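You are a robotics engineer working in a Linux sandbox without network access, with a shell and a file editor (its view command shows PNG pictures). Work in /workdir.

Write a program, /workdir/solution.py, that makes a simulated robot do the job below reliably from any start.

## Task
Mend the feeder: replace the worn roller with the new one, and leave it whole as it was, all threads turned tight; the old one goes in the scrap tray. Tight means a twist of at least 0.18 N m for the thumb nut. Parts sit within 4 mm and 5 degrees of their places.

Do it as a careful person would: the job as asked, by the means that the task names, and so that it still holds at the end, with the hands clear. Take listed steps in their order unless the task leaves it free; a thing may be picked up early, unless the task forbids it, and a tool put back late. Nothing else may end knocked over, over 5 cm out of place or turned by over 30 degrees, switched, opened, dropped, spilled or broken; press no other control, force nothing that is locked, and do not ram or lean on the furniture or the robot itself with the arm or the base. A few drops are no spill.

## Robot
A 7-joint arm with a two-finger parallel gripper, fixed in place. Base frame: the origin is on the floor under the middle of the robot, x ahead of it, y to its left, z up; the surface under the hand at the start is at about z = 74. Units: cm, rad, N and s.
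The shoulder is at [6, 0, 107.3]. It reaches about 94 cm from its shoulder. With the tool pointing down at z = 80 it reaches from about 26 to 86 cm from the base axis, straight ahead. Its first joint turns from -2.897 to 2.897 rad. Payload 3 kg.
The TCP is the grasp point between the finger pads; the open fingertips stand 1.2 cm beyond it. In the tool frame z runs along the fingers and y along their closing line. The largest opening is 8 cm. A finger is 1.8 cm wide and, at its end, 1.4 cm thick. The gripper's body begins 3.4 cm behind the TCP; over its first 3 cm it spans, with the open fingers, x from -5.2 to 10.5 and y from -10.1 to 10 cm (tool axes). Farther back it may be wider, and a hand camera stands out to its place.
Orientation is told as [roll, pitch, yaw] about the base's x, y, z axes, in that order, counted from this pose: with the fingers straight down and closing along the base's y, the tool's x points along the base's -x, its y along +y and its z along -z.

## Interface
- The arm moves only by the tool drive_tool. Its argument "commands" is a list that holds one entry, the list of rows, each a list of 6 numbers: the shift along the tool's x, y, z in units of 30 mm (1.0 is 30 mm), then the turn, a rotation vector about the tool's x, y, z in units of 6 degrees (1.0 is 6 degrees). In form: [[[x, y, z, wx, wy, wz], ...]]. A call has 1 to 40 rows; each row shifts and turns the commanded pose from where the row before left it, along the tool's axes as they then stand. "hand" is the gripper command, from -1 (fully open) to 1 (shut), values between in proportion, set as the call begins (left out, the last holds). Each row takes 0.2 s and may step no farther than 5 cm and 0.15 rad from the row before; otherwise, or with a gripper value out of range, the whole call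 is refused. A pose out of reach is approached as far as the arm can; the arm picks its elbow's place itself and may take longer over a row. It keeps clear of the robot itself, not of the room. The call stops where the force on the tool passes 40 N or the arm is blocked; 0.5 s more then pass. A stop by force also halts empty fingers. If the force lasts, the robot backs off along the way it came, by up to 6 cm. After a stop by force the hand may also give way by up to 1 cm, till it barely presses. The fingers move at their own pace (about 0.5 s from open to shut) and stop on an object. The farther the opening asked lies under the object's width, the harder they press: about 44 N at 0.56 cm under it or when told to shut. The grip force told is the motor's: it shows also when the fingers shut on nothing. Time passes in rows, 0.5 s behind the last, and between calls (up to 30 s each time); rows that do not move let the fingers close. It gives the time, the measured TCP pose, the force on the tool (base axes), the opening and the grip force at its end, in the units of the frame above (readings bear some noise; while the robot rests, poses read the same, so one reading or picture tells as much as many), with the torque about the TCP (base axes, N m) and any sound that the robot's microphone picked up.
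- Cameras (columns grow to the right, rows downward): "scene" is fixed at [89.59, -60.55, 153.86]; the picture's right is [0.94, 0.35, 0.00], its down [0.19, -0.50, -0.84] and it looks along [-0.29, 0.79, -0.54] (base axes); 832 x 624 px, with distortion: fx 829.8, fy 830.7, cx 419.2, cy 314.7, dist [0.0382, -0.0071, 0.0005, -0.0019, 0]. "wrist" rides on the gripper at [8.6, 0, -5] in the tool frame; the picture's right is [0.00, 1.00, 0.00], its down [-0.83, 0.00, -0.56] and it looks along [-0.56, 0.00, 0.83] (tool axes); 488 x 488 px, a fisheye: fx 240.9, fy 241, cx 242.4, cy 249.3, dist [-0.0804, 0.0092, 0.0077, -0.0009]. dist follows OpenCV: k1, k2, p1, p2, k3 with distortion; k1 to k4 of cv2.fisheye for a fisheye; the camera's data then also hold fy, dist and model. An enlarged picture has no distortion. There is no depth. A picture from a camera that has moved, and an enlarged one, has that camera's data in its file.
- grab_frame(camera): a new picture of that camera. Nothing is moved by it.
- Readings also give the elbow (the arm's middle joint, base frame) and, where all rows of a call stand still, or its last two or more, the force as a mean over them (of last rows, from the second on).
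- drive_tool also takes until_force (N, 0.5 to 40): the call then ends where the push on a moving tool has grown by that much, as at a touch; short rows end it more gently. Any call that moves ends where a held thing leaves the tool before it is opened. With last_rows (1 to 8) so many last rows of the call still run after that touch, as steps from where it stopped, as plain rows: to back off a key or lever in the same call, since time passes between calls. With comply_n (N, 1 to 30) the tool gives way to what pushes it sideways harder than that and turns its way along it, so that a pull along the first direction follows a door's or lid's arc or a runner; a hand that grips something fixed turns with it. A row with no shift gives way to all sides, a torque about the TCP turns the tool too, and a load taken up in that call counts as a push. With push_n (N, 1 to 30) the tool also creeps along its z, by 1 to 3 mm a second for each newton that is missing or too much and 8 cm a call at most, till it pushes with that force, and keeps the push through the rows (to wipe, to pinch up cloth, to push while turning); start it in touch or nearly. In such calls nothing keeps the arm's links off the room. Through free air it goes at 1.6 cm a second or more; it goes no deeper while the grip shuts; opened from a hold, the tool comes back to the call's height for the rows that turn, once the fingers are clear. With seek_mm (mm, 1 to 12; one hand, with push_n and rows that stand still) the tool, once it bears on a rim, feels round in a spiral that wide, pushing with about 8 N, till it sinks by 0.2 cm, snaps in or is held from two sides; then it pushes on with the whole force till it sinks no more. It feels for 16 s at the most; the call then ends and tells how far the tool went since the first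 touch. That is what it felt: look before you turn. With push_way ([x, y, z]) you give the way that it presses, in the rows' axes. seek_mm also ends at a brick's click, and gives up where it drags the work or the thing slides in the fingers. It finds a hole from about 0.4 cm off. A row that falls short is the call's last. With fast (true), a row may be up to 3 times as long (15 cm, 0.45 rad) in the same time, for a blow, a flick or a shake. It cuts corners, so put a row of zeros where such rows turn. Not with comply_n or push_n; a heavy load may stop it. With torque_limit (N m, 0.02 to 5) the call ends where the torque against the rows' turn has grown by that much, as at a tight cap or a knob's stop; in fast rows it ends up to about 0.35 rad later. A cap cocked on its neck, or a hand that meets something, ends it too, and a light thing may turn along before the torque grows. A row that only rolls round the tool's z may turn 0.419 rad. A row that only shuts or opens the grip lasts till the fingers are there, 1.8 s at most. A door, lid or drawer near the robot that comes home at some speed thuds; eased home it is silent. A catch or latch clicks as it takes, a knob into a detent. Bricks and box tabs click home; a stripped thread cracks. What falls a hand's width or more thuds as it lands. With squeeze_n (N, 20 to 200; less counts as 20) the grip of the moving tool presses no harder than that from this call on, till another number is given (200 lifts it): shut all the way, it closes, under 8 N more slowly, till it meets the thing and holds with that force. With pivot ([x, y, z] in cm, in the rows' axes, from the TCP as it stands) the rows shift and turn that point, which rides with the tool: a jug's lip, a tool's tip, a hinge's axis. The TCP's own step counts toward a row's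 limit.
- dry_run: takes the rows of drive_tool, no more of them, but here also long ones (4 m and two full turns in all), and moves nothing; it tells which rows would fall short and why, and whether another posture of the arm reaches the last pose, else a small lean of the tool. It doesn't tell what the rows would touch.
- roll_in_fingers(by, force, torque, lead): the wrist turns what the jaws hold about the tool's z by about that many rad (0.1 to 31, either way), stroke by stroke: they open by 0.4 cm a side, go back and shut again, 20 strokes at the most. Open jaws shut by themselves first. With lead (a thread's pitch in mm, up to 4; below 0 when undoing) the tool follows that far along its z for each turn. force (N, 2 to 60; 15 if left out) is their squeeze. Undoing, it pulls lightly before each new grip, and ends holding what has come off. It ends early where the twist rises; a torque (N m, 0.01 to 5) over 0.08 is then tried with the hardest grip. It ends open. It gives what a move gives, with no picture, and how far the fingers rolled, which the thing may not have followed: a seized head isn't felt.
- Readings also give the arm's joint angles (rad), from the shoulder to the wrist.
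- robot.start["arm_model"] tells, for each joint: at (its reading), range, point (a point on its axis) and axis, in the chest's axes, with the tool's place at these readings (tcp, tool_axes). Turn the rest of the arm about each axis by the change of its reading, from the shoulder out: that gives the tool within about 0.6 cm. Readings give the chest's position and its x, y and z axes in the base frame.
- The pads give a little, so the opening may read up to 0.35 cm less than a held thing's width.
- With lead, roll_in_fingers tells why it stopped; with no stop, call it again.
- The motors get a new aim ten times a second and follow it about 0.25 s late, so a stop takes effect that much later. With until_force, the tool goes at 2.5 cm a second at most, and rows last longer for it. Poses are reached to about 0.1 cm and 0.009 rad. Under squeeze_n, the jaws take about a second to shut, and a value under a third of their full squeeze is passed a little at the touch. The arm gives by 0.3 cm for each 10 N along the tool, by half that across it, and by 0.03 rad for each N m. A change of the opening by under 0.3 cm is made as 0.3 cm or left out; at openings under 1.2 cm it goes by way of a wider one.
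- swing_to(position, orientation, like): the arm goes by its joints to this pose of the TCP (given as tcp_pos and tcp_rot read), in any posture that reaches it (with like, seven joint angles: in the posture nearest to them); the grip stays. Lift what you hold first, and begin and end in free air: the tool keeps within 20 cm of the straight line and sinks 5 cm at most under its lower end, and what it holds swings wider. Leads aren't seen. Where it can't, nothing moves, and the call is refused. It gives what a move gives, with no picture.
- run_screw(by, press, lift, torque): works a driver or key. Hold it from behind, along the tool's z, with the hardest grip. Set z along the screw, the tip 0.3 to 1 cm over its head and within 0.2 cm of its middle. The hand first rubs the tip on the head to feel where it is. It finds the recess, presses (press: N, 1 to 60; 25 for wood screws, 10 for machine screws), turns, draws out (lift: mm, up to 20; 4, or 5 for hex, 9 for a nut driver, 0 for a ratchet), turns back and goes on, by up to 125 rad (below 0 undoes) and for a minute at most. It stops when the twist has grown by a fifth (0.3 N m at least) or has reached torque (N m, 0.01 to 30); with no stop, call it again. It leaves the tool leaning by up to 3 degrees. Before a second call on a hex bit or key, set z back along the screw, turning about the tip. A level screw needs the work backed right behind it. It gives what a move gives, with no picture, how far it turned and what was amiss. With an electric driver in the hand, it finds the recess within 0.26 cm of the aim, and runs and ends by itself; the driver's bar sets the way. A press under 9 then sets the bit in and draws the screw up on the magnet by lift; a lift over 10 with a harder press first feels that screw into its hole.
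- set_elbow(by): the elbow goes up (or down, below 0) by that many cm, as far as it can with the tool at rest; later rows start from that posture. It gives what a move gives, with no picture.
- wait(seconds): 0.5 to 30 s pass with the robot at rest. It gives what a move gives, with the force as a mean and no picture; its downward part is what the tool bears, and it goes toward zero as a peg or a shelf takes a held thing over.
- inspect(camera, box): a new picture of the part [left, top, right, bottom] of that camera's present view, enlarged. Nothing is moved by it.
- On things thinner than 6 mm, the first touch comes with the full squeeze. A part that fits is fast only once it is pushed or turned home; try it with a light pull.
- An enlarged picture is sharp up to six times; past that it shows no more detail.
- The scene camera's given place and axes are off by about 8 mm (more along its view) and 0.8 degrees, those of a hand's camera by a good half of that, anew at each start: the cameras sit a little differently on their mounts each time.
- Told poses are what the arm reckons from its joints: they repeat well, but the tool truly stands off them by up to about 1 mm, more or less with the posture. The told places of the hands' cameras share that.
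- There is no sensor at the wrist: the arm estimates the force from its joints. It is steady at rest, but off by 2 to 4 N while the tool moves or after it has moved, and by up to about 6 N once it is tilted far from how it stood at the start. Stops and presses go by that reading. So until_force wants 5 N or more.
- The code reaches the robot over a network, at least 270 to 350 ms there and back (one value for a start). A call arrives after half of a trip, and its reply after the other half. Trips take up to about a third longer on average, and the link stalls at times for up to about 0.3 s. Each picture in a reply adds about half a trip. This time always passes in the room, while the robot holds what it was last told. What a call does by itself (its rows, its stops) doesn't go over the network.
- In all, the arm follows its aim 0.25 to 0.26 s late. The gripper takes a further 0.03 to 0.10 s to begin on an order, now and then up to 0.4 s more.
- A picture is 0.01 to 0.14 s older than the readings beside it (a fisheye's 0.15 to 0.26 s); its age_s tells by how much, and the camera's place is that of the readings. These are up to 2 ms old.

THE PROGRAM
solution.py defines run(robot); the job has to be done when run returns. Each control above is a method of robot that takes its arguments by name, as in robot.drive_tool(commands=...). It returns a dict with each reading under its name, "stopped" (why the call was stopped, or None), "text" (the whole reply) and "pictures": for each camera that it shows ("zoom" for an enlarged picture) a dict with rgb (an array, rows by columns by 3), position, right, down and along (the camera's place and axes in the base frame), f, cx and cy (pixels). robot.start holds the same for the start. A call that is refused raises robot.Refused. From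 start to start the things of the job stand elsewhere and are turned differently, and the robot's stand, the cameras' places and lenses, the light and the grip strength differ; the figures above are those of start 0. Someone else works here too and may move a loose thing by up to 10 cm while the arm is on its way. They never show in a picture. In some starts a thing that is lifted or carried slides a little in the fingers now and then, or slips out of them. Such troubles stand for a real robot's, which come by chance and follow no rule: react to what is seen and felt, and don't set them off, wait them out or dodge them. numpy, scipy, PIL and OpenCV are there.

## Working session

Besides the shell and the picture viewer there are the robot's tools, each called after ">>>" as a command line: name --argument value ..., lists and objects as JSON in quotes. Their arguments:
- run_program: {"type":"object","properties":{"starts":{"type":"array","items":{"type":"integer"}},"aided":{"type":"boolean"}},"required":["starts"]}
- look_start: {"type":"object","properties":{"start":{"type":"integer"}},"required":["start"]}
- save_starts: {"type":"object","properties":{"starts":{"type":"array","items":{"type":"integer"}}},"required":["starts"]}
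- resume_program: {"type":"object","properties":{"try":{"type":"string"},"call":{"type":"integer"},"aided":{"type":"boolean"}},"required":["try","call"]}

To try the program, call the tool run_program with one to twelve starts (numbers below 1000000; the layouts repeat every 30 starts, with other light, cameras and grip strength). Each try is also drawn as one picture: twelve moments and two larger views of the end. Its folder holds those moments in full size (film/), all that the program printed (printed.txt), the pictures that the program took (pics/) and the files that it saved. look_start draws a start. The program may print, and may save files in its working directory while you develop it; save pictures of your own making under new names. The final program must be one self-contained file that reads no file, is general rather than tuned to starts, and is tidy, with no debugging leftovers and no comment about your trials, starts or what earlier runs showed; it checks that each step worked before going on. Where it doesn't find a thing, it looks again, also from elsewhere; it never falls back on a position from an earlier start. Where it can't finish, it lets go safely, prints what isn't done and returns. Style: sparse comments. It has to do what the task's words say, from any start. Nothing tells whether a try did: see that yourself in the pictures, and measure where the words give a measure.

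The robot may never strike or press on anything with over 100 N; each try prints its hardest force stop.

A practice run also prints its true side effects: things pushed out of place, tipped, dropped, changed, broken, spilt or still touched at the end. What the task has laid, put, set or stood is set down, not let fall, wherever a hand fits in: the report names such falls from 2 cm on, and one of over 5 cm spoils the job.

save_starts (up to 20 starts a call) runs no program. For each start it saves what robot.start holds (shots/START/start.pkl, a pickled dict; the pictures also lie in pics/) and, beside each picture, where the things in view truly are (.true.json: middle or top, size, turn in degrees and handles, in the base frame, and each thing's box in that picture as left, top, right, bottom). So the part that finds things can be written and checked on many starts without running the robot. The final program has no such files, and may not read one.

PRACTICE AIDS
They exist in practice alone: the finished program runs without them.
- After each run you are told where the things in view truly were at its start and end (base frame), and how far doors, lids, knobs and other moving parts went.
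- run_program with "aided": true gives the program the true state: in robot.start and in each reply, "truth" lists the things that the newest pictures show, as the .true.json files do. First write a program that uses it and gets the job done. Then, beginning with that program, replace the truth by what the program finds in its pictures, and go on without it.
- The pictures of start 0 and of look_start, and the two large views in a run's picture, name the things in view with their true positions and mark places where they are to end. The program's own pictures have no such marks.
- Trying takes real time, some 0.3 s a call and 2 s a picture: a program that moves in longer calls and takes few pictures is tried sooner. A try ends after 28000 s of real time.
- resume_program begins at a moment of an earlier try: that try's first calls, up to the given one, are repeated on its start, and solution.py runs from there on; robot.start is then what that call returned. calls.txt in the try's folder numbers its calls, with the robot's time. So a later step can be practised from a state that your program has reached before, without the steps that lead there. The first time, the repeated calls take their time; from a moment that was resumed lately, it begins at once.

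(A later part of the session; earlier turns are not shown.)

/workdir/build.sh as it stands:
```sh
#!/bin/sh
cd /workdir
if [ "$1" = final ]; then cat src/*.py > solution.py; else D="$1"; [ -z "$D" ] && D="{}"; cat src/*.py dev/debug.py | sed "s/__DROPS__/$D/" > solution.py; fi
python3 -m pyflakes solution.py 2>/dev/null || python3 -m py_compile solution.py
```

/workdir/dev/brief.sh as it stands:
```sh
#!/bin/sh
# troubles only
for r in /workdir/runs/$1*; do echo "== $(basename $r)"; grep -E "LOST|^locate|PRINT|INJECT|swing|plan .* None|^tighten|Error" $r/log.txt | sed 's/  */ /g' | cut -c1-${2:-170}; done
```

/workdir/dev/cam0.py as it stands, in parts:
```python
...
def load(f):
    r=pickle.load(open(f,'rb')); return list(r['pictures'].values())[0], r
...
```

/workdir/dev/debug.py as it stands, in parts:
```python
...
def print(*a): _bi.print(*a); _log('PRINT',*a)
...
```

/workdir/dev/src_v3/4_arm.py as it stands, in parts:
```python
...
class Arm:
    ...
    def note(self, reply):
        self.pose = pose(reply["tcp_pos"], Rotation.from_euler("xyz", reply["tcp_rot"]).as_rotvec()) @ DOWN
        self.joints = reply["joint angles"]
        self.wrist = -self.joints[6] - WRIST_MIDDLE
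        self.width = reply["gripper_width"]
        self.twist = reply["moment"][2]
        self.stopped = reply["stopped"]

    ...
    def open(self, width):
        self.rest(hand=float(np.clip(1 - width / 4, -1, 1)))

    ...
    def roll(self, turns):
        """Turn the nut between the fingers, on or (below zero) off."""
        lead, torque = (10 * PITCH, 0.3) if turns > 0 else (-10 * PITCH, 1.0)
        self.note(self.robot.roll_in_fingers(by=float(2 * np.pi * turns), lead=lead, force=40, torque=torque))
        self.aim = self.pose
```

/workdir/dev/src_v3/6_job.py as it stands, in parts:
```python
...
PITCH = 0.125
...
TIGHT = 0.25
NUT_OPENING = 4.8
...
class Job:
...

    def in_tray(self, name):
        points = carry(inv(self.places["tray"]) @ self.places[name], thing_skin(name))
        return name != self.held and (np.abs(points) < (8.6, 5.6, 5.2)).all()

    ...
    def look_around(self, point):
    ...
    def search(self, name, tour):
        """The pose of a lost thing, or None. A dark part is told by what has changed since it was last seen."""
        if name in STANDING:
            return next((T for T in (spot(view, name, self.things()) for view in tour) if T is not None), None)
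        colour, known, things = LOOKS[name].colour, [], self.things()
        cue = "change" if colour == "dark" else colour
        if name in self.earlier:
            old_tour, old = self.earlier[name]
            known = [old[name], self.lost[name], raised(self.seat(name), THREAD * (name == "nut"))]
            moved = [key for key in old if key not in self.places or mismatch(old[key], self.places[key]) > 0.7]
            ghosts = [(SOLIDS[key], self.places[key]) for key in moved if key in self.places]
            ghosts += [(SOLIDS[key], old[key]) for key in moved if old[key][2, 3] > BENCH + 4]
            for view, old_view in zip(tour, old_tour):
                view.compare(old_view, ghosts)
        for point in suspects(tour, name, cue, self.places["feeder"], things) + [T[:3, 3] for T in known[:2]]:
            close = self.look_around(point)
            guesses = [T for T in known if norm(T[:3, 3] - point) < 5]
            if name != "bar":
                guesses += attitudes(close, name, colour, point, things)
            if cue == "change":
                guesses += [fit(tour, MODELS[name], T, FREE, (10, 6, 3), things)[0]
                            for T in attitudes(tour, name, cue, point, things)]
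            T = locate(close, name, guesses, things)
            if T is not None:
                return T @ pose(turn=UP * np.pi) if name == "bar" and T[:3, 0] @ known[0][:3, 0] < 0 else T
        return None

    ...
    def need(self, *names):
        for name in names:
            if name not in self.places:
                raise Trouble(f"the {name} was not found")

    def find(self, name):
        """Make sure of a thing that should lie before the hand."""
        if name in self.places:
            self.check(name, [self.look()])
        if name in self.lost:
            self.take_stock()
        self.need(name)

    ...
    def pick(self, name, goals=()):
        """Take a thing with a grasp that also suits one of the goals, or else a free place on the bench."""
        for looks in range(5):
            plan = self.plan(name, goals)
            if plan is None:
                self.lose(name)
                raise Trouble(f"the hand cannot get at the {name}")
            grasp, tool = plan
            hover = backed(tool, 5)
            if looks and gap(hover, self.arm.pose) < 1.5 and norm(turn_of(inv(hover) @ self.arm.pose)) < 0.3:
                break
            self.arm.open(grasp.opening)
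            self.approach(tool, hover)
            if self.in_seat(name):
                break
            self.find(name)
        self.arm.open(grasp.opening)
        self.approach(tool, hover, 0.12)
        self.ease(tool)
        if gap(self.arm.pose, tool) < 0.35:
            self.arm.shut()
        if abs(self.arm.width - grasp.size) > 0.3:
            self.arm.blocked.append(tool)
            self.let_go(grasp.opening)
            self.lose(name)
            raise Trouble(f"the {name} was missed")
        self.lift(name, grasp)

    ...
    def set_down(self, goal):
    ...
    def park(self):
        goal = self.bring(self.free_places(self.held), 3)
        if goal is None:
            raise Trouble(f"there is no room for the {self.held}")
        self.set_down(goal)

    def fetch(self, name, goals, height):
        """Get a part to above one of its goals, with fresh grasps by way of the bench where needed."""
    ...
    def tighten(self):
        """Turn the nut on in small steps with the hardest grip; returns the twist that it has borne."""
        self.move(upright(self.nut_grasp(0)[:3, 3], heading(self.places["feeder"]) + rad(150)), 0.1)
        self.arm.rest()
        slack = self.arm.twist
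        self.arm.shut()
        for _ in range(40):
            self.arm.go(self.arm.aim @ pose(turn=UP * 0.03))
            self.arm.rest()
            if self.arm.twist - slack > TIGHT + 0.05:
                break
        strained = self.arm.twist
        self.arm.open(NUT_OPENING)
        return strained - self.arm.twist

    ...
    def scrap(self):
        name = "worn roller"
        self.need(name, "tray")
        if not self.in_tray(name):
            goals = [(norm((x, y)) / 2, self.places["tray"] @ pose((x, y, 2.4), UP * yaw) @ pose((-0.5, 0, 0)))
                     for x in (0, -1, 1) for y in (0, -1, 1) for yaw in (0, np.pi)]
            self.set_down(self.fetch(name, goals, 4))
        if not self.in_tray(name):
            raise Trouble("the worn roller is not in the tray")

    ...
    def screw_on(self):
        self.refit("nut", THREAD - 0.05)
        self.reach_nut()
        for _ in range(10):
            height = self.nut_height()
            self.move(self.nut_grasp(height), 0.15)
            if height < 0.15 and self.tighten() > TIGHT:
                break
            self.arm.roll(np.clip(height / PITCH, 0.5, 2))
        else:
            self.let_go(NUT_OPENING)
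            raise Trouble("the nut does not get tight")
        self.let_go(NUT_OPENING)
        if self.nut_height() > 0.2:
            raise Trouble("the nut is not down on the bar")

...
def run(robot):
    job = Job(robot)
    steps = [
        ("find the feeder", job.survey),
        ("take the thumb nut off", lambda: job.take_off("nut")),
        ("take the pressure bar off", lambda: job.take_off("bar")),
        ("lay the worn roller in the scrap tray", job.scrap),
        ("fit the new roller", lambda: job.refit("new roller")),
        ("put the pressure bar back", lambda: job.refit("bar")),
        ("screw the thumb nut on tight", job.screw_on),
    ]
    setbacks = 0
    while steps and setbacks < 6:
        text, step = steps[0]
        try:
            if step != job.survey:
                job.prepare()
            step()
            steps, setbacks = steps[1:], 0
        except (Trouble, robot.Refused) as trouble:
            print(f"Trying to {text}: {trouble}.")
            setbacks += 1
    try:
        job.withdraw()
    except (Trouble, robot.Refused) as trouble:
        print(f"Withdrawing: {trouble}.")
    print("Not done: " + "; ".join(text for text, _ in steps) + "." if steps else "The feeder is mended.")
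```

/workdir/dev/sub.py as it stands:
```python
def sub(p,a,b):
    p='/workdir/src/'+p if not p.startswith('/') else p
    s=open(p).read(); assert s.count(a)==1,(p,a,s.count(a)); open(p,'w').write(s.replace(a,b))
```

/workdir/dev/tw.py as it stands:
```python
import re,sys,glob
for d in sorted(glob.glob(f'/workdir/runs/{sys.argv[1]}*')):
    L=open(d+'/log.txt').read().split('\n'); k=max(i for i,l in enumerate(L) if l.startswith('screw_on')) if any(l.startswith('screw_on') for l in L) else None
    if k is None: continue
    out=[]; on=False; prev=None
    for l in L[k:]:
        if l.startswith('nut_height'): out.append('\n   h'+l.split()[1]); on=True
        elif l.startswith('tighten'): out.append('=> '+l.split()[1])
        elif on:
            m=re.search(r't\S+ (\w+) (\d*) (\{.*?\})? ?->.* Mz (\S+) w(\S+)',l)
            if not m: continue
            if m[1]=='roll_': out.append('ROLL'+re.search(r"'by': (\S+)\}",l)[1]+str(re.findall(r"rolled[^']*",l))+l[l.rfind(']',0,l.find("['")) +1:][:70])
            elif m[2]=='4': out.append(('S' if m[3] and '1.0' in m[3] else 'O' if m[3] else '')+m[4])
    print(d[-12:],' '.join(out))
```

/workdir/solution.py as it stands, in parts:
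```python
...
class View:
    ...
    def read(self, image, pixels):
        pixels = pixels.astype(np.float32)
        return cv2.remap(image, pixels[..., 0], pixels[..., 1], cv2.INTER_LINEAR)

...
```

```bash
cd /workdir && for d in runs/0[12][0-9]_* runs/03[0-2]_*; do [ -f $d/log.txt ] && grep -H "LOST" $d/log.txt | awk '{print $1,$2,$3}' ; done | sed 's/.*check //' | sort | uniq -c; grep -l "check tray.*LOST" runs/*/log.txt; grep -l "check cradle.*LOST" runs/*/log.txt;  grep -l "check new roller.*LOST" runs/*/log.txt; dev/brief.sh 032 170 | head -80
```

```text
     15 bar shown
      4 new roller
      9 nut shown
      1 tray shown
     23 worn roller
runs/031_start31/log.txt
runs/027_start22/log.txt
runs/027_start4/log.txt
runs/028_start22/log.txt
runs/031_start35/log.txt
== 032_start120
locate new roller #34 [-18.43 -13.91 2.01] x[-1. -0.06 -0. ] z[-0.03 0.41 0.91] ev 0.92 of 20 15.7s 
PRINT Trying to fit the new roller: the new roller slipped out of the fingers.
locate new roller #163 [-16.73 -12.41 1.97] x[-0.95 -0.31 -0. ] z[ 0.01 -0.02 1. ] ev 0.92 of 22 4.6s 
PRINT Trying to fit the new roller: the new roller slipped out of the fingers.
 #182 t550.9 swing -> [ -0.07 -19.98 25.91] lean 0 w -0.61 F[-1.5, 0.4, -1.2] Mz -0.04 w7.99 g0.1 J[ 1.2 0. -0.5 2.2 0. 0.9 -0.1] 
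locate new roller #195 [-15.45 -12.02 1.98] x[-0.9 -0.44 0. ] z[-0.07 0.14 0.99] ev 0.93 of 22 13.2s 
 #221 t628.4 swing -> [-4.04 -4.99 36.99] lean 0 w -0.71 F[0.0, 0.2, -1.5] Mz 0.05 w7.99 g0.0 J[ 0.7 0.4 0. 1.5 -0. 1.3 -0. ] 
PRINT Trying to put the pressure bar back: the bar slipped out of the fingers.
locate bar #261 [ -0.17 -20.52 0.67] x[ 1. -0.02 0. ] z[-0. -0.02 1. ] ev 0.88 of 74 24.7s 
PRINT Trying to put the pressure bar back: the bar slipped out of the fingers.
locate bar #290 [ -0.12 -20.27 0.64] x[ 1. -0.01 0. ] z[-0. 0. 1.] ev 0.84 of 74 19.8s 
check bar shown 1.00 share 0.06 res 0.33 [ -0.12 -20.27 0.64] x[ 1. -0.01 0. ] z[-0. 0. 1.] rival [0.46][0.6] LOST 
locate bar #312 [ -7.66 -22.09 0.66] x[-1. 0.01 0. ] z[ 0. -0. 1.] ev 0.84 of 72 16.5s 
tighten 0.29
PRINT The feeder is mended.
== 032_start126
locate new roller #34 [-13.19 -9.32 2.02] x[ 0.19 -0.98 0. ] z[-0.05 -0.01 1. ] ev 0.9 of 20 16.7s 
 #131 t451.0 swing -> [16.08 -5.1 28.03] lean 1 w 0.57 F[0.1, 0.1, 0.5] Mz 0.0 w7.99 g0.0 J[-0.3 0.3 0. 1.8 -0. 1.1 -1.4] 
tighten 0.27
PRINT The feeder is mended.
== 032_start127
locate new roller #34 [-16.36 -12.96 1.99] x[ 0.45 -0.89 0.01] z[0.01 0.01 1. ] ev 0.89 of 20 8.6s 
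tighten 0.09
tighten 0.38
PRINT The feeder is mended.
== 032_start128
 #26 t58.9 swing -> [ 0. -7.99 26.11] lean 0 w 1.57 F[-1.1, -1.3, -0.1] Mz -0.03 w8.0 g0.0 J[ 0.8 0.4 0. 1.8 -0. 1. -2.3] 
locate new roller #35 [-16.87 -14.57 1.98] x[ 0.72 -0.69 -0. ] z[-0.03 -0.04 1. ] ev 0.93 of 20 6.0s 
tighten 0.23
tighten 0.19
tighten 0.49
PRINT The feeder is mended.
== 032_start131
 #26 t60.0 swing -> [-0.02 -8.03 25.96] lean 0 w 1.73 F[-1.5, 1.0, -2.4] Mz 0.24 w8.0 g0.1 J[ 1.4 0.3 0.1 1.8 -0. 1. -2.4] 
locate new roller #35 [ -0.93 -16.44 1.97] x[-0.74 0.68 0. ] z[0.06 0.07 1. ] ev 0.9 of 20 4.5s 
PRINT Trying to take the thumb nut off: the nut slipped out of the fingers.
 #73 t342.2 swing -> [-0.07 -7.99 25.94] lean 0 w 1.73 F[2.9, -0.3, -1.5] Mz 0.12 w7.98 g0.0 J[ 1.5 0.3 0.1 1.8 -0. 1. -2.4] 
locate nut #82 [ 9. -11.08 0.87] x[ 0.99 -0.12 -0.01] z[ 0.01 -0.01 1. ] ev 0.94 of 19 7.5s 
 #85 t370.2 swing -> [-3.97 -4.96 37.01] lean 0 w -0.70 F[2.0, 0.1, -2.5] Mz 0.07 w7.98 g0.1 J[ 1.5 0.3 0. 1.5 -0. 1.3 0. ] 
PRINT Trying to fit the new roller: the new roller slipped out of the fingers.
 #166 t535.8 swing -> [-3.95 -4.99 36.92] lean 0 w -0.69 F[0.5, -0.8, -2.0] Mz 0.14 w7.96 g0.0 J[ 1.5 0.4 0. 1.5 -0. 1.3 0. ] 
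locate new roller #183 [ 0.63 -11.84 1.97] x[-0.27 0.96 -0. ] z[0.16 0.05 0.99] ev 0.92 of 21 8.2s 
check bar shown 1.00 share 0.00 res 0.30 [-18.02 -24.83 0.7 ] x[ 1. -0. -0.] z[ 0. -0. 1.] rival [0.35][0.87] LOST 
locate bar #234 [-23.04 -19.65 0.66] x[ 1. -0. 0.] z[-0. 0.02 1. ] ev 0.75 of 72 22.0s 
tighten 0.27
PRINT The feeder is mended.
== 032_start132
locate new roller #34 [-23.27 -2.96 1.98] x[ 0.02 -1. -0. ] z[-0.4 -0.01 0.92] ev 0.91 of 20 4.0s 
check bar shown 1.00 share 0.00 res 0.30 [-11.93 -18.88 0.7 ] x[ 1. -0.01 -0. ] z[0. 0. 1.] rival [0.0][0.25] LOST 
locate bar #183 [-12.01 -24.2 0.67] x[-1. 0. -0.] z[-0. 0. 1.] ev 0.83 of 72 39.3s 
tighten 0.50
PRINT The feeder is mended.
== 032_start133
 #26 t57.8 swing -> [ 0.02 -7.93 26.07] lean 0 w 1.72 F[0.4, 1.3, 0.0] Mz 0.0 w8.0 g0.1 J[ 0.7 0.4 0. 1.8 -0. 1. -2.4] 
locate new roller #35 [ 1.3 -17.75 1.95] x[0.85 0.52 0. ] z[-0.06 0.1 0.99] ev 0.9 of 20 15.2s 
check bar shown 1.00 share 0.10 res 0.45 [-20.96 -22.93 0.7 ] x[ 1. -0. -0.] z[ 0. -0. 1.] rival [0.91][0.81] LOST 
 #170 t512.3 swing -> [-18.01 -4.95 28.06] lean 0 w -1.77 F[-0.6, 0.8, -0.9] Mz 0.02 w8.0 g0.0 J[ 1. 0.5 -0. 1.6 -0. 1.1 1.1] 
locate bar #185 [-26.78 -22.02 0.65] x[-1. -0. 0.] z[0. 0.01 1. ] ev 0.82 of 72 38.1s 
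tighten 0.00
tighten 0.39
PRINT The feeder is mended.
== 032_start135
locate new roller #34 [-13.35 -12.97 2.01] x[-0.55 0.84 -0.01] z[0.03 0.03 1. ] ev 0.91 of 20 10.0s 
 #152 t495.0 swing -> [-4.04 -4.99 36.96] lean 0 w -0.77 F[-0.4, -1.2, 1.0] Mz -0.24 w8.0 g0.1 J[-0. 0.1 -0. 1.8 0. 1.2 -0. ] 
tighten 0.27
PRINT The feeder is mended.
== 032_start137
locate new roller #34 [ -8.65 -15.99 2. ] x[-0.66 0.76 -0. ] z[-0.2 -0.17 0.97] ev 0.93 of 20 4.1s 
 #153 t488.3 swing -> [-4.03 -4.94 37.03] lean 0 w -0.92 F[0.7, -0.2, -1.3] Mz -0.1 w7.99 g0.1 J[ 0.1 0.2 -0. 1.7 0. 1.2 0.1] 
tighten 0.33
PRINT The feeder is mended.
== 032_start138
 #26 t56.2 swing -> [ 0.03 -8.04 25.96] lean 0 w 1.50 F[-0.1, -1.0, -1.4] Mz 0.05 w7.99 g0.0 J[ 0.9 0.5 0. 1.5 -0. 1.1 -2.2] 
locate new roller #35 [ -9.95 -13.07 2. ] x[-0.6 -0.8 -0. ] z[-0.2 0.15 0.97] ev 0.92 of 20 4.3s 
tighten 0.39
PRINT The feeder is mended.
== 032_start139
locate new roller #34 [-24.13 -8.56 1.95] x[-1. -0.09 0. ] z[-0. 0.03 1. ] ev 0.92 of 20 7.8s 
tighten 0.12
```

```bash
cd /workdir && python3 - <<'E'
import glob,json
zs=set()
for f in sorted(glob.glob('shots/*/pics/*scene*.true.json')):
    d=json.load(open(f))
    L=d if isinstance(d,list) else d.get('things',d)
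    for t in L:
        if isinstance(t,dict) and 'centre' in t and t['name'] in('thumb nut','scrap tray'): zs.add((t['name'],t['centre'][2]))
print(zs, len(glob.glob('shots/*')))
E
```

```text
{('scrap tray', 75.7), ('thumb nut', 83.2)} 40
```

```bash
cd /workdir && cat dev/sub.py && python3 - <<'E'
exec(open('dev/sub.py').read())
sub('src/4_arm.py','''        """Turn the nut between the fingers, on or (below zero) off."""
        lead, torque = (10 * PITCH, 0.3) if turns > 0 else (-10 * PITCH, 1.0)
        self.note(self.robot.roll_in_fingers(by=float(2 * np.pi * turns), lead=lead, force=40, torque=torque))
        self.aim = self.pose
''','''        """Turn the nut between the fingers, on or (below zero) off; tells whether it stalled."""
        lead, torque = (10 * PITCH, 0.3) if turns > 0 else (-10 * PITCH, 1.0)
        self.note(self.robot.roll_in_fingers(by=float(2 * np.pi * turns), lead=lead, force=40, torque=torque))
        self.aim = self.pose
        return bool(self.stopped)
''')
sub('src/6_job.py','''            if height < 0.15 and self.tighten() > TIGHT:
                break
            self.arm.roll(np.clip(height / PITCH, 0.5, 2))
''','''            if self.arm.roll(min(height / PITCH + 0.5, 2)) and self.tighten() > TIGHT:
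                break
''')
sub('src/6_job.py','''returns the twist that it has borne."""
''','''returns the twist that it has borne."""
        self.arm.open(NUT_OPENING)
''')
sub('src/6_job.py','''    def in_tray(self, name):
''','''    def in_tray(self, name):
        self.need(name, "tray")
''')
sub('src/6_job.py','''        name = "worn roller"
        self.need(name, "tray")
''','''        name = "worn roller"
''')
sub('src/6_job.py','''            self.set_down(self.fetch(name, goals, 4))
''','''            self.set_down(self.fetch(name, goals, 4))
            self.find("tray")
''')
sub('src/6_job.py','''            close = self.look_around(point)
''','''            close = self.look_around(point)
            if len(close) < 2:
                continue
''')
sub('src/6_job.py','''or else a free place on the bench."""
''','''or else a free place on the bench."""
        if self.held:
            self.park()
''')
sub('src/6_job.py','''        except (Trouble, robot.Refused) as trouble:
            print(f"Trying''','''        except Exception as trouble:
            print(f"Trying''')
sub('src/6_job.py','''    except (Trouble, robot.Refused) as trouble:
        print(f"Withdrawing''','''    except Exception as trouble:
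        print(f"Withdrawing''')
E
./build.sh final; python3 - <<'E'
import ast,re
s=open('/workdir/solution.py').read()
t=ast.parse(s)
names=set()
for n in ast.walk(t):
    if isinstance(n,(ast.FunctionDef,ast.ClassDef)): names.add(n.name)
for n in t.body:
    if isinstance(n,ast.Assign):
        for x in ast.walk(n.targets[0]):
            if isinstance(x,ast.Name): names.add(x.id)
    if isinstance(n,(ast.Import,ast.ImportFrom)):
        for a in n.names: names.add(a.asname or a.name)
for k in sorted(names):
    c=len(re.findall(r'\b'+k+r'\b',s))
    if c<2: print('unused',k)
for i,l in enumerate(s.split('\n'),1):
    if len(l)>120: print(i,len(l))
# unused args / locals
for f in ast.walk(t):
    if isinstance(f,ast.FunctionDef):
        loads={x.id for x in ast.walk(f) if isinstance(x,ast.Name) and isinstance(x.ctx,ast.Load)}
        st={x.id for x in ast.walk(f) if isinstance(x,ast.Name) and isinstance(x.ctx,ast.Store)}|{a.arg for a in f.args.args}
        u=st-loads-{'_','self'}
        if u: print(f.name,u)
print(re.findall(r'\n{4,}',s).__len__(), len(s.split('\n')))
E
grep -c "look_around\|^pic" runs/032_start120/log.txt; grep -h "locate" runs/03[12]*/log.txt | wc -l
```

```text
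def sub(p,a,b):
    p='/workdir/src/'+p if not p.startswith('/') else p
    s=open(p).read(); assert s.count(a)==1,(p,a,s.count(a)); open(p,'w').write(s.replace(a,b))
unused run
0 1598
9
113Traceback (most recent call last):
  File "<stdin>", line 2, in <module>
  File "<string>", line 3, in sub
FileNotFoundError: [Errno 2] No such file or directory: '/workdir/src/src/4_arm.py'
```

```bash
cd /workdir && python3 - <<'E'
exec(open('dev/sub.py').read())
sub('4_arm.py','''        """Turn the nut between the fingers, on or (below zero) off."""
        lead, torque = (10 * PITCH, 0.3) if turns > 0 else (-10 * PITCH, 1.0)
        self.note(self.robot.roll_in_fingers(by=float(2 * np.pi * turns), lead=lead, force=40, torque=torque))
        self.aim = self.pose
''','''        """Turn the nut between the fingers, on or (below zero) off; tells whether it stalled."""
        lead, torque = (10 * PITCH, 0.3) if turns > 0 else (-10 * PITCH, 1.0)
        self.note(self.robot.roll_in_fingers(by=float(2 * np.pi * turns), lead=lead, force=40, torque=torque))
        self.aim = self.pose
        return bool(self.stopped)
''')
sub('6_job.py','''            if height < 0.15 and self.tighten() > TIGHT:
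                break
            self.arm.roll(np.clip(height / PITCH, 0.5, 2))
''','''            if self.arm.roll(min(height / PITCH + 0.5, 2)) and self.tighten() > TIGHT:
                break
''')
sub('6_job.py','''returns the twist that it has borne."""
''','''returns the twist that it has borne."""
        self.arm.open(NUT_OPENING)
''')
sub('6_job.py','''    def in_tray(self, name):
''','''    def in_tray(self, name):
        self.need(name, "tray")
''')
sub('6_job.py','''        name = "worn roller"
        self.need(name, "tray")
''','''        name = "worn roller"
''')
sub('6_job.py','''            self.set_down(self.fetch(name, goals, 4))
''','''            self.set_down(self.fetch(name, goals, 4))
            self.find("tray")
''')
sub('6_job.py','''            close = self.look_around(point)
''','''            close = self.look_around(point)
            if not close:
                continue
''')
sub('6_job.py','''or else a free place on the bench."""
''','''or else a free place on the bench."""
        if self.held:
            self.park()
''')
sub('6_job.py','''        except (Trouble, robot.Refused) as trouble:
            print(f"Trying''','''        except Exception as trouble:
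            print(f"Trying''')
sub('6_job.py','''    except (Trouble, robot.Refused) as trouble:
        print(f"Withdrawing''','''    except Exception as trouble:
        print(f"Withdrawing''')
E
./build.sh; diff -r src dev/src_v3 | head -80
```

```text
diff -r src/4_arm.py dev/src_v3/4_arm.py
150c150
<         """Turn the nut between the fingers, on or (below zero) off; tells whether it stalled."""
---
>         """Turn the nut between the fingers, on or (below zero) off."""
154d153
<         return bool(self.stopped)
diff -r src/6_job.py dev/src_v3/6_job.py
60d59
<         self.need(name, "tray")
164,165d162
<             if not close:
<                 continue
300,301d296
<         if self.held:
<             self.park()
455d449
<         self.arm.open(NUT_OPENING)
488a483
>         self.need(name, "tray")
493d487
<             self.find("tray")
528c522
<             if self.arm.roll(min(height / PITCH + 0.5, 2)) and self.tighten() > TIGHT:
---
>             if height < 0.15 and self.tighten() > TIGHT:
529a524
>             self.arm.roll(np.clip(height / PITCH, 0.5, 2))
569c564
<         except Exception as trouble:
---
>         except (Trouble, robot.Refused) as trouble:
574c569
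<     except Exception as trouble:
---
>     except (Trouble, robot.Refused) as trouble:
```

>>> run_program --starts '[160,166,175,178,153,164,171,159,173,172,154,155]'

```text
start 160: the program ran to its end; ended at 841 s after 250 calls; force stops 0; side effects: none; picture: runs/036_start160/film.png
truly, at the start (base frame, cm): new roller middle [88.0, 24.8, 76.0], turned -85.0 degrees; pressure bar middle [71.5, -5.0, 82.5], turned -90.0 degrees; thumb nut middle [71.5, -13.8, 83.2], turned -90.0 degrees; worn roller middle [71.5, -5.5, 78.5], turned -90.0 degrees; scrap tray top [76.0, -31.7, 74.4], turned -78.0 degrees
truly, at the end (base frame, cm): new roller middle [71.5, -5.5, 78.5], turned -90.0 degrees; pressure bar middle [71.6, -5.0, 82.5], turned -90.0 degrees; thumb nut middle [71.5, -13.8, 83.2], turned -135.0 degrees; worn roller middle [75.8, -31.9, 76.4], turned -78.0 degrees; scrap tray top [76.0, -31.7, 74.4], turned -78.0 degrees; roller cradle middle [62.9, 11.4, 75.8], turned -100.0 degrees; leaflet middle [97.3, -5.8, 87.3], turned -88.0 degrees
The feeder is mended.

start 166: the program ran to its end; ended at 802 s after 254 calls; force stops 0; side effects: none; picture: runs/036_start166/film.png
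truly, at the start (base frame, cm): new roller middle [81.8, 29.5, 76.0], turned -107.0 degrees; pressure bar middle [71.5, 0.0, 82.5], turned -90.0 degrees; thumb nut middle [71.5, -8.8, 83.2], turned -90.0 degrees; worn roller middle [71.5, -0.5, 78.5], turned -90.0 degrees; scrap tray top [65.5, -24.0, 74.4], turned -88.0 degrees; scrap tray middle [65.5, -24.0, 75.7], turned -88.0 degrees
truly, at the end (base frame, cm): new roller middle [71.4, -0.5, 78.5], turned -90.0 degrees; pressure bar middle [71.5, 0.0, 82.5], turned -90.0 degrees; thumb nut middle [71.5, -8.8, 83.2], turned -111.0 degrees; worn roller middle [65.7, -24.0, 76.4], turned -88.0 degrees; scrap tray top [65.5, -24.0, 74.4], turned -88.0 degrees; roller cradle middle [60.8, 23.3, 75.8], turned -85.0 degrees; leaflet middle [94.9, -9.8, 87.3], turned -98.0 degrees
The feeder is mended.

start 175: the program ran to its end; ended at 866 s after 283 calls; force stops 0; side effects: none; picture: runs/036_start175/film.png
truly, at the start (base frame, cm): new roller middle [64.7, 31.8, 76.5], turned 18.0 degrees; pressure bar middle [71.5, 10.0, 82.5], turned -90.0 degrees; thumb nut middle [71.5, 1.2, 83.2], turned -90.0 degrees; worn roller middle [71.5, 9.5, 78.5], turned -90.0 degrees; scrap tray top [64.2, -10.3, 74.4], turned -117.0 degrees
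truly, at the end (base frame, cm): new roller middle [71.5, 9.4, 78.5], turned -90.0 degrees; pressure bar middle [71.5, 10.0, 82.5], turned -90.0 degrees; thumb nut middle [71.5, 1.2, 83.2], turned -117.0 degrees; worn roller middle [64.4, -10.4, 76.4], turned -117.0 degrees; scrap tray top [64.2, -10.3, 74.4], turned -117.0 degrees; roller cradle middle [69.6, 30.9, 75.8], turned -96.0 degrees; leaflet middle [93.9, 2.1, 87.3], turned -98.0 degrees; scrap tray middle [64.2, -10.3, 75.7], turned -117.0 degrees
The feeder is mended.

start 178: the program ran to its end; ended at 877 s after 278 calls; force stops 0; side effects: none; picture: runs/036_start178/film.png
truly, at the start (base frame, cm): new roller middle [88.3, 29.5, 76.0], turned -57.0 degrees; pressure bar middle [76.5, 0.0, 82.5], turned -90.0 degrees; thumb nut middle [76.5, -8.8, 83.2], turned -90.0 degrees; worn roller middle [76.5, -0.5, 78.5], turned -90.0 degrees; scrap tray top [71.1, -25.0, 74.4], turned -119.0 degrees
truly, at the end (base frame, cm): new roller middle [76.5, -0.4, 78.5], turned -90.0 degrees; pressure bar middle [76.6, 0.0, 82.5], turned -90.0 degrees; thumb nut middle [76.5, -8.8, 83.2], turned -114.0 degrees; worn roller middle [71.1, -25.2, 76.4], turned -119.0 degrees; scrap tray top [71.2, -25.0, 74.4], turned -119.0 degrees; leaflet middle [99.1, -2.3, 87.3], turned -90.0 degrees; roller cradle middle [73.8, 22.9, 75.8], turned -126.0 degrees
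The feeder is mended.

start 153: the program ran to its end; ended at 1024 s after 361 calls; force stops 0; side effects: none; picture: runs/036_start153/film.png
truly, at the start (base frame, cm): new roller middle [76.4, 4.0, 76.0], turned 178.0 degrees; pressure bar middle [71.5, -10.0, 82.5], turned -90.0 degrees; thumb nut middle [71.5, -18.8, 83.2], turned -90.0 degrees; worn roller middle [71.5, -10.5, 78.5], turned -90.0 degrees; scrap tray top [74.0, -40.6, 74.4], turned -59.0 degrees
truly, at the end (base frame, cm): new roller middle [71.6, -10.5, 78.5], turned -90.0 degrees; pressure bar middle [71.6, -10.0, 82.5], turned -90.0 degrees; thumb nut middle [71.5, -18.8, 83.2], turned -142.0 degrees; worn roller middle [74.0, -41.0, 76.4], turned -59.0 degrees; scrap tray top [74.0, -40.6, 74.4], turned -59.0 degrees; leaflet middle [97.9, -9.4, 87.3], turned -90.0 degrees; roller cradle middle [74.5, 18.6, 75.8], turned -110.0 degrees
The feeder is mended.

start 164: the program ran to its end; ended at 1017 s after 350 calls; force stops 0; side effects: none; picture: runs/036_start164/film.png
truly, at the start (base frame, cm): new roller middle [80.3, 8.9, 76.0], turned 27.0 degrees; pressure bar middle [71.5, -5.0, 82.5], turned -90.0 degrees; thumb nut middle [71.5, -13.8, 83.2], turned -90.0 degrees; worn roller middle [71.5, -5.5, 78.5], turned -90.0 degrees; scrap tray top [60.9, -24.2, 74.4], turned -61.0 degrees; scrap tray middle [60.9, -24.2, 75.7], turned -61.0 degrees
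truly, at the end (base frame, cm): new roller middle [71.5, -5.5, 78.5], turned -90.0 degrees; pressure bar middle [71.6, -4.9, 82.5], turned -90.0 degrees; thumb nut middle [71.5, -13.8, 83.2], turned -114.0 degrees; worn roller middle [61.1, -24.1, 76.4], turned 119.0 degrees; scrap tray top [61.0, -24.2, 74.4], turned -61.0 degrees; leaflet middle [98.1, -2.3, 87.3], turned -91.0 degrees; roller cradle middle [69.2, 20.4, 75.8], turned -106.0 degrees; scrap tray middle [61.0, -24.2, 75.7], turned -61.0 degrees
Trying to screw the thumb nut on tight: the nut slipped out of the fingers.
The feeder is mended.

start 171: the program ran to its end; ended at 866 s after 274 calls; force stops 0; side effects: none; picture: runs/036_start171/film.png
truly, at the start (base frame, cm): new roller middle [56.2, 60.2, 76.0], turned 49.0 degrees; pressure bar middle [61.2, 47.0, 82.5], turned -45.0 degrees; thumb nut middle [67.4, 40.8, 83.2], turned -45.0 degrees; worn roller middle [61.5, 46.7, 78.5], turned -45.0 degrees; scrap tray top [79.5, 29.6, 74.4], turned -45.0 degrees
truly, at the end (base frame, cm): new roller middle [61.6, 46.6, 78.5], turned -45.0 degrees; pressure bar middle [61.1, 47.0, 82.5], turned -45.0 degrees; thumb nut middle [67.4, 40.8, 83.2], turned 79.0 degrees; worn roller middle [79.8, 29.8, 76.4], turned -45.0 degrees; scrap tray top [79.5, 29.6, 74.4], turned -45.0 degrees; leaflet middle [83.3, 54.7, 87.3], turned -48.0 degrees; roller cradle middle [44.1, 66.4, 75.8], turned -54.0 degrees
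The feeder is mended.

start 159: the program ran to its end; ended at 857 s after 282 calls; force stops 0; side effects: none; picture: runs/036_start159/film.png
truly, at the start (base frame, cm): new roller middle [70.7, 24.4, 76.0], turned 13.0 degrees; pressure bar middle [71.5, 5.0, 82.5], turned -90.0 degrees; thumb nut middle [71.5, -3.8, 83.2], turned -90.0 degrees; worn roller middle [71.5, 4.5, 78.5], turned -90.0 degrees; scrap tray top [67.8, -23.0, 74.4], turned -86.0 degrees
truly, at the end (base frame, cm): new roller middle [71.5, 4.5, 78.5], turned -90.0 degrees; pressure bar middle [71.6, 5.1, 82.5], turned -90.0 degrees; thumb nut middle [71.5, -3.8, 83.2], turned -124.0 degrees; worn roller middle [67.9, -23.0, 76.4], turned -86.0 degrees; scrap tray top [67.9, -23.0, 74.4], turned -86.0 degrees; leaflet middle [94.3, -4.8, 87.3], turned -94.0 degrees; roller cradle middle [78.7, 30.3, 75.8], turned -56.0 degrees
The feeder is mended.

start 173: the program ran to its end; ended at 1107 s after 378 calls; force stops 0; side effects: none; picture: runs/036_start173/film.png
truly, at the start (base frame, cm): new roller middle [73.8, 24.3, 76.0], turned -15.0 degrees; pressure bar middle [71.5, 10.0, 82.5], turned -90.0 degrees; thumb nut middle [71.5, 1.2, 83.2], turned -90.0 degrees; worn roller middle [71.5, 9.5, 78.5], turned -90.0 degrees; scrap tray top [67.2, -17.5, 74.4], turned -74.0 degrees; scrap tray middle [67.2, -17.5, 75.7], turned -74.0 degrees
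truly, at the end (base frame, cm): new roller middle [71.5, 9.5, 78.5], turned -90.0 degrees; pressure bar middle [71.6, 10.1, 82.5], turned -90.0 degrees; thumb nut middle [71.5, 1.2, 83.2], turned 167.0 degrees; worn roller middle [67.4, -17.6, 76.4], turned -74.0 degrees; scrap tray top [67.2, -17.5, 74.4], turned -74.0 degrees; leaflet middle [96.6, 14.2, 87.3], turned -88.0 degrees; roller cradle middle [65.6, 36.7, 75.8], turned -92.0 degrees
Trying to take the thumb nut off: the nut slipped out of the fingers.
Trying to fit the new roller: the new roller slipped out of the fingers.
The feeder is mended.

start 172: the program ran to its end; ended at 801 s after 255 calls; force stops 0; side effects: none; picture: runs/036_start172/film.png
truly, at the start (base frame, cm): new roller middle [55.0, 45.2, 76.0], turned -97.0 degrees; pressure bar middle [71.5, 35.0, 82.5], turned -90.0 degrees; thumb nut middle [71.5, 26.2, 83.2], turned -90.0 degrees; worn roller middle [71.5, 34.5, 78.5], turned -90.0 degrees; scrap tray top [85.2, 8.6, 74.4], turned -81.0 degrees
truly, at the end (base frame, cm): new roller middle [71.4, 34.6, 78.5], turned -90.0 degrees; pressure bar middle [71.6, 35.1, 82.5], turned -90.0 degrees; thumb nut middle [71.5, 26.2, 83.2], turned 70.0 degrees; worn roller middle [85.1, 8.7, 76.4], turned -81.0 degrees; scrap tray top [85.3, 8.6, 74.4], turned -81.0 degrees; leaflet middle [94.9, 42.6, 87.3], turned -92.0 degrees; roller cradle middle [67.9, 56.6, 75.8], turned -62.0 degrees
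The feeder is mended.

start 154: the program ran to its end; ended at 931 s after 290 calls; force stops 0; side effects: none; picture: runs/036_start154/film.png
truly, at the start (base frame, cm): new roller middle [45.8, 49.7, 76.0], turned -177.0 degrees; pressure bar middle [61.2, 54.1, 82.5], turned -45.0 degrees; thumb nut middle [67.4, 47.9, 83.2], turned -45.0 degrees; worn roller middle [61.5, 53.7, 78.5], turned -45.0 degrees; scrap tray top [75.1, 32.1, 74.4], turned -23.0 degrees; scrap tray middle [75.1, 32.1, 75.7], turned -23.0 degrees
truly, at the end (base frame, cm): new roller middle [61.6, 53.7, 78.5], turned -45.0 degrees; pressure bar middle [61.2, 54.1, 82.5], turned -45.0 degrees; thumb nut middle [67.4, 47.9, 83.2], turned -97.0 degrees; worn roller middle [75.2, 32.4, 76.4], turned -23.0 degrees; scrap tray top [75.1, 32.1, 74.4], turned -23.0 degrees; leaflet middle [71.4, 74.8, 87.3], turned -50.0 degrees; roller cradle middle [48.1, 74.5, 75.8], turned -45.0 degrees
Trying to take the pressure bar off: the bar slipped out of the fingers.
The feeder is mended.

start 155: the program ran to its end; ended at 986 s after 357 calls; force stops 0; side effects: none; picture: runs/036_start155/film.png
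truly, at the start (base frame, cm): new roller middle [48.3, 44.7, 76.0], turned -49.0 degrees; pressure bar middle [61.2, 54.1, 82.5], turned -45.0 degrees; thumb nut middle [67.4, 47.9, 83.2], turned -45.0 degrees; worn roller middle [61.5, 53.7, 78.5], turned -45.0 degrees; scrap tray top [76.8, 31.3, 74.4], turned -42.0 degrees; scrap tray middle [76.8, 31.3, 75.7], turned -42.0 degrees
truly, at the end (base frame, cm): new roller middle [61.4, 53.8, 78.5], turned -45.0 degrees; pressure bar middle [61.3, 54.1, 82.5], turned -45.0 degrees; thumb nut middle [67.4, 47.9, 83.2], turned -94.0 degrees; worn roller middle [76.6, 31.1, 76.4], turned -42.0 degrees; scrap tray top [76.8, 31.3, 74.4], turned -42.0 degrees; leaflet middle [79.8, 65.7, 87.3], turned -45.0 degrees; roller cradle middle [43.5, 70.8, 75.8], turned -30.0 degrees
The feeder is mended.
```

```bash
cd /workdir && python3 dev/tw.py 036 | grep -v "^   h0.[5-7]" | cut -c1-330; dev/brief.sh 036 150 | grep -v "swing\|locate new roller #3[45]"; grep -h "check tray" runs/036*/log.txt | awk '{print $4,$6,$8}' | sort | head -20
```

```text
036_start153 
   h0.33 ROLL12.57['rolled: 12.566']  ['fingers rolled: 12.566'] 
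   h0.07 ROLL6.76['rolled: 0.733'] the twist at the wrist rose to the torque asked for ['fingers rolled: O-0.18 -0.09 S-0.09 0.06 -0.11 0.06 0.09 0.13 -0.15 0.02 -0.08 -0.12 -0.28 -0.34 -0.23 -0.06 -0.36 -0.42 -0.36 -0.52 -0.44 -0.41 0.19 -0.03 0.08 0.08 0.03 -0.25 -0.21 0.06 -0.06 0.02 -0.2 -0.12 -0.21 -0.29 -0.34 -0.39 -0.3 -0
   h0.00 ROLL3.33['rolled: 1.047'] the twist at the wrist rose to the torque asked for ['fingers rolled: O-0.15 -0.41 S-0.63 -0.41 -0.43 -0.43 -0.09 O-0.15 => 0.06 
   h0.00 ROLL3.14['rolled: 0.0'] the twist at the wrist rose to the torque asked for ['fingers rolled: O-0.27 -0.27 S-0.46 -0.36 -0.36 -0.23 -0.05 0.03 O-0.26 => 0.29 O-0.27 
   h0.01
036_start154 
   h0.28 ROLL12.57['rolled: 12.566']  ['fingers rolled: 12.566'] 
   h0.02 ROLL4.14['rolled: 0.192'] the twist at the wrist rose to the torque asked for ['fingers rolled: O0.0 -0.12 S-0.15 -0.2 -0.43 -0.03 0.34 O0.11 => 0.23 
   h0.00 ROLL3.14['rolled: 0.0'] the twist at the wrist rose to the torque asked for ['fingers rolled: O0.19 0.09 S0.05 -0.05 -0.15 0.07 0.09 0.17 0.43 O-0.14 => 0.57 O-0.15 
   h0.00
036_start155 
   h0.25 ROLL12.57['rolled: 12.566']  ['fingers rolled: 12.566'] 
   h0.00 ROLL3.14['rolled: 0.925'] the twist at the wrist rose to the torque asked for ['fingers rolled: O0.13 0.3 0.33 S0.46 0.54 0.39 0.4 0.12 0.2 0.29 0.22 -0.08 0.05 0.16 0.14 0.03 -0.11 -0.25 -0.22 -0.08 0.38 0.1 0.08 0.25 0.23 0.23 0.07 0.58 0.17 -0.14 0.14 0.06 -0.1 0.08 0.09 0.09 -0.05 0.06 0.06 0.04 0.55 0.25 0.22 0.07 
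   h0.00 ROLL3.14['rolled: 0.384'] the twist at the wrist rose to the torque asked for ['fingers rolled: O0.13 -0.05 S-0.28 0.1 -0.03 0.23 0.14 0.22 0.16 0.31 O0.14 => 0.17 
   h0.00 ROLL3.26['rolled: 0.367'] the twist at the wrist rose to the torque asked for ['fingers rolled: O0.03 -0.13 S-0.19 -0.18 0.12 0.5 O0.14 => 0.36 O0.14 
   h0.00
036_start159 
   h0.29 ROLL12.57['rolled: 12.566']  ['fingers rolled: 12.566'] 
   h0.07 ROLL6.81['rolled: 0.192'] the twist at the wrist rose to the torque asked for ['fingers rolled: O0.06 0.26 S0.22 -0.04 -0.14 -0.1 -0.11 0.03 0.16 0.35 0.25 0.45 0.43 0.32 0.22 0.32 0.65 O0.09 => 0.56 O0.08 
   h0.04
036_start160 
   h0.28 ROLL12.57['rolled: 12.566']  ['fingers rolled: 12.566'] 
   h0.04 ROLL5.26['rolled: 0.209'] the twist at the wrist rose to the torque asked for ['fingers rolled: O-0.02 -0.12 S-0.17 -0.05 0.27 O-0.16 => 0.43 O-0.15 
   h0.00
036_start164 
   h0.29 ROLL12.57['rolled: 12.566']  ['fingers rolled: 12.566'] 
   h0.06 ROLL6.06['rolled: 1.239'] the twist at the wrist rose to the torque asked for ['fingers rolled: O0.14 0.15 S0.07 -0.04 -0.05 0.0 0.16 0.32 0.21 0.23 0.36 0.42 0.19 0.19 0.18 0.12 0.15 0.03 0.07 0.04 -0.06 -0.05 -0.24 -0.26 -0.06 0.34 0.45 O0.07 => 0.38 O0.06 
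   h0.00
036_start166 
   h0.32 ROLL12.57['rolled: 12.566']  ['fingers rolled: 12.566'] 
   h0.07 ROLL6.61['rolled: 0.209'] the twist at the wrist rose to the torque asked for ['fingers rolled: O-0.1 -0.02 S-0.09 -0.14 0.0 0.08 0.39 O0.1 => 0.29 O0.11 
   h0.00
036_start171 
   h0.27 ROLL12.57['rolled: 12.566']  ['fingers rolled: 12.566'] 
   h0.01 ROLL3.6['rolled: 0.209'] the twist at the wrist rose to the torque asked for ['fingers rolled: O0.28 0.11 S0.05 0.18 0.34 0.18 0.39 0.4 0.28 0.31 0.32 0.31 0.37 0.31 0.57 O0.24 => 0.33 O0.23 
   h0.00
036_start172 
   h0.48 ROLL12.57['rolled: 12.566']  ['fingers rolled: 12.566'] 
   h0.24 ROLL12.57['rolled: 12.566']  ['fingers rolled: 12.566'] 
   h0.00 ROLL3.14['rolled: 0.192'] the twist at the wrist rose to the torque asked for ['fingers rolled: O0.02 0.07 S-0.11 -0.09 0.15 0.14 0.45 O0.07 => 0.38 O0.07 
   h0.00
036_start173 
   h0.27 ROLL12.57['rolled: 12.566']  ['fingers rolled: 12.566'] 
   h0.00 ROLL3.14['rolled: 0.559'] the twist at the wrist rose to the torque asked for ['fingers rolled: O-0.01 0.02 0.03 S0.04 0.22 0.19 0.28 0.09 0.12 0.19 0.24 0.04 -0.09 -0.16 0.0 0.02 -0.03 0.2 0.24 0.16 0.53 O0.07 => 0.46 O0.07 
   h0.01
036_start175 
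   h0.26 ROLL12.57['rolled: 12.566']  ['fingers rolled: 12.566'] 
   h0.01 ROLL3.49['rolled: 0.192'] the twist at the wrist rose to the torque asked for ['fingers rolled: O-0.01 -0.1 S-0.28 -0.17 -0.23 -0.08 0.15 0.22 O-0.02 => 0.24 
   h0.01 ROLL3.57['rolled: 0.035'] the twist at the wrist rose to the torque asked for ['fingers rolled: O-0.07 0.0 S-0.21 -0.04 0.14 -0.18 -0.19 -0.2 -0.17 0.02 0.44 O-0.08 => 0.52 O-0.07 
   h0.00
036_start178 
   h0.27 ROLL12.57['rolled: 12.566']  ['fingers rolled: 12.566'] 
   h0.02 ROLL3.95['rolled: 0.192'] the twist at the wrist rose to the torque asked for ['fingers rolled: O0.09 -0.11 S-0.23 -0.05 -0.09 -0.31 -0.19 -0.1 0.21 O-0.07 => 0.28 O-0.08 
   h0.00
== 036_start153
tighten 0.05
tighten 0.06
tighten 0.29
PRINT The feeder is mended.
== 036_start154
PRINT Trying to take the pressure bar off: the bar slipped out of the fingers.
check new roller shown 1.00 share 0.01 res 0.12 [ -7.41 -13.63 2. ] x[-0.66 -0.75 -0. ] z[-0.12 0.1 0.99] rival [0.82][0.11, 0.12, 0.91, 0.88, 0.92] L
locate new roller #104 [ -4.85 -19.25 2. ] x[-0.84 -0.54 -0. ] z[ 0.06 -0.11 0.99] ev 0.93 of 20 5.2s 
locate bar #112 [ 1.77 -9.06 0.7 ] x[ 1. -0.05 0. ] z[-0. -0.01 1. ] ev 0.83 of 72 57.3s 
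tighten 0.23
tighten 0.57
PRINT The feeder is mended.
== 036_start155
tighten -0.12
tighten 0.17
tighten 0.36
PRINT The feeder is mended.
== 036_start159
tighten 0.56
PRINT The feeder is mended.
== 036_start160
tighten 0.43
PRINT The feeder is mended.
== 036_start164
check bar shown 1.00 share 0.00 res 0.19 [ -2.96 -22.93 0.7 ] x[ 1. -0. -0.] z[ 0. -0. 1.] rival [0.0][0.0] LOST 
locate bar #191 [ -3.33 -28.42 0.66] x[-1. 0.01 -0. ] z[-0. 0.01 1. ] ev 0.89 of 72 35.7s 
PRINT Trying to screw the thumb nut on tight: the nut slipped out of the fingers.
locate nut #257 [ 2.07 -10.45 0.9 ] x[-0.63 -0.78 -0.01] z[ 0.01 -0.02 1. ] ev 0.98 of 29 7.0s 
tighten 0.38
PRINT The feeder is mended.
== 036_start166
tighten 0.29
PRINT The feeder is mended.
== 036_start171
tighten 0.33
PRINT The feeder is mended.
== 036_start172
locate new roller #41 [-10.7 -16.41 2. ] x[ 0.99 -0.12 -0. ] z[0.02 0.14 0.99] ev 0.92 of 20 3.7s 
tighten 0.38
PRINT The feeder is mended.
== 036_start173
PRINT Trying to take the thumb nut off: the nut slipped out of the fingers.
locate nut #75 [ 3.78 -12.16 0.85] x[-0.87 -0.49 0.01] z[-0.01 -0.01 -1. ] ev 0.89 of 18 10.5s 
PRINT Trying to fit the new roller: the new roller slipped out of the fingers.
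locate new roller #188 [-23.64 -0.74 1.96] x[1. 0.01 0. ] z[-0. 0.01 1. ] ev 0.9 of 20 3.8s 
locate nut #297 [ 12.57 -14.71 1.57] x[-0.03 0.02 -1. ] z[-1. 0.03 0.03] ev 0.86 of 19 4.3s 
tighten 0.46
PRINT The feeder is mended.
== 036_start175
tighten 0.24
tighten 0.52
PRINT The feeder is mended.
== 036_start178
tighten 0.28
PRINT The feeder is mended.
0.74 0.58 0.99
0.75 0.58 0.98
0.75 0.58 0.99
0.75 0.64 0.97
0.75 0.72 1.01
0.75 0.77 0.99
0.76 0.58 0.99
0.76 0.61 0.99
0.77 0.58 0.98
0.77 0.59 0.98
0.77 0.60 1.00
0.78 0.60 0.98
0.86 0.78 0.95
0.86 0.79 0.95
0.88 0.72 0.99
0.88 0.80 0.95
0.88 0.81 1.00
0.88 0.82 0.99
0.88 0.82 1.00
0.88 0.83 1.00
```

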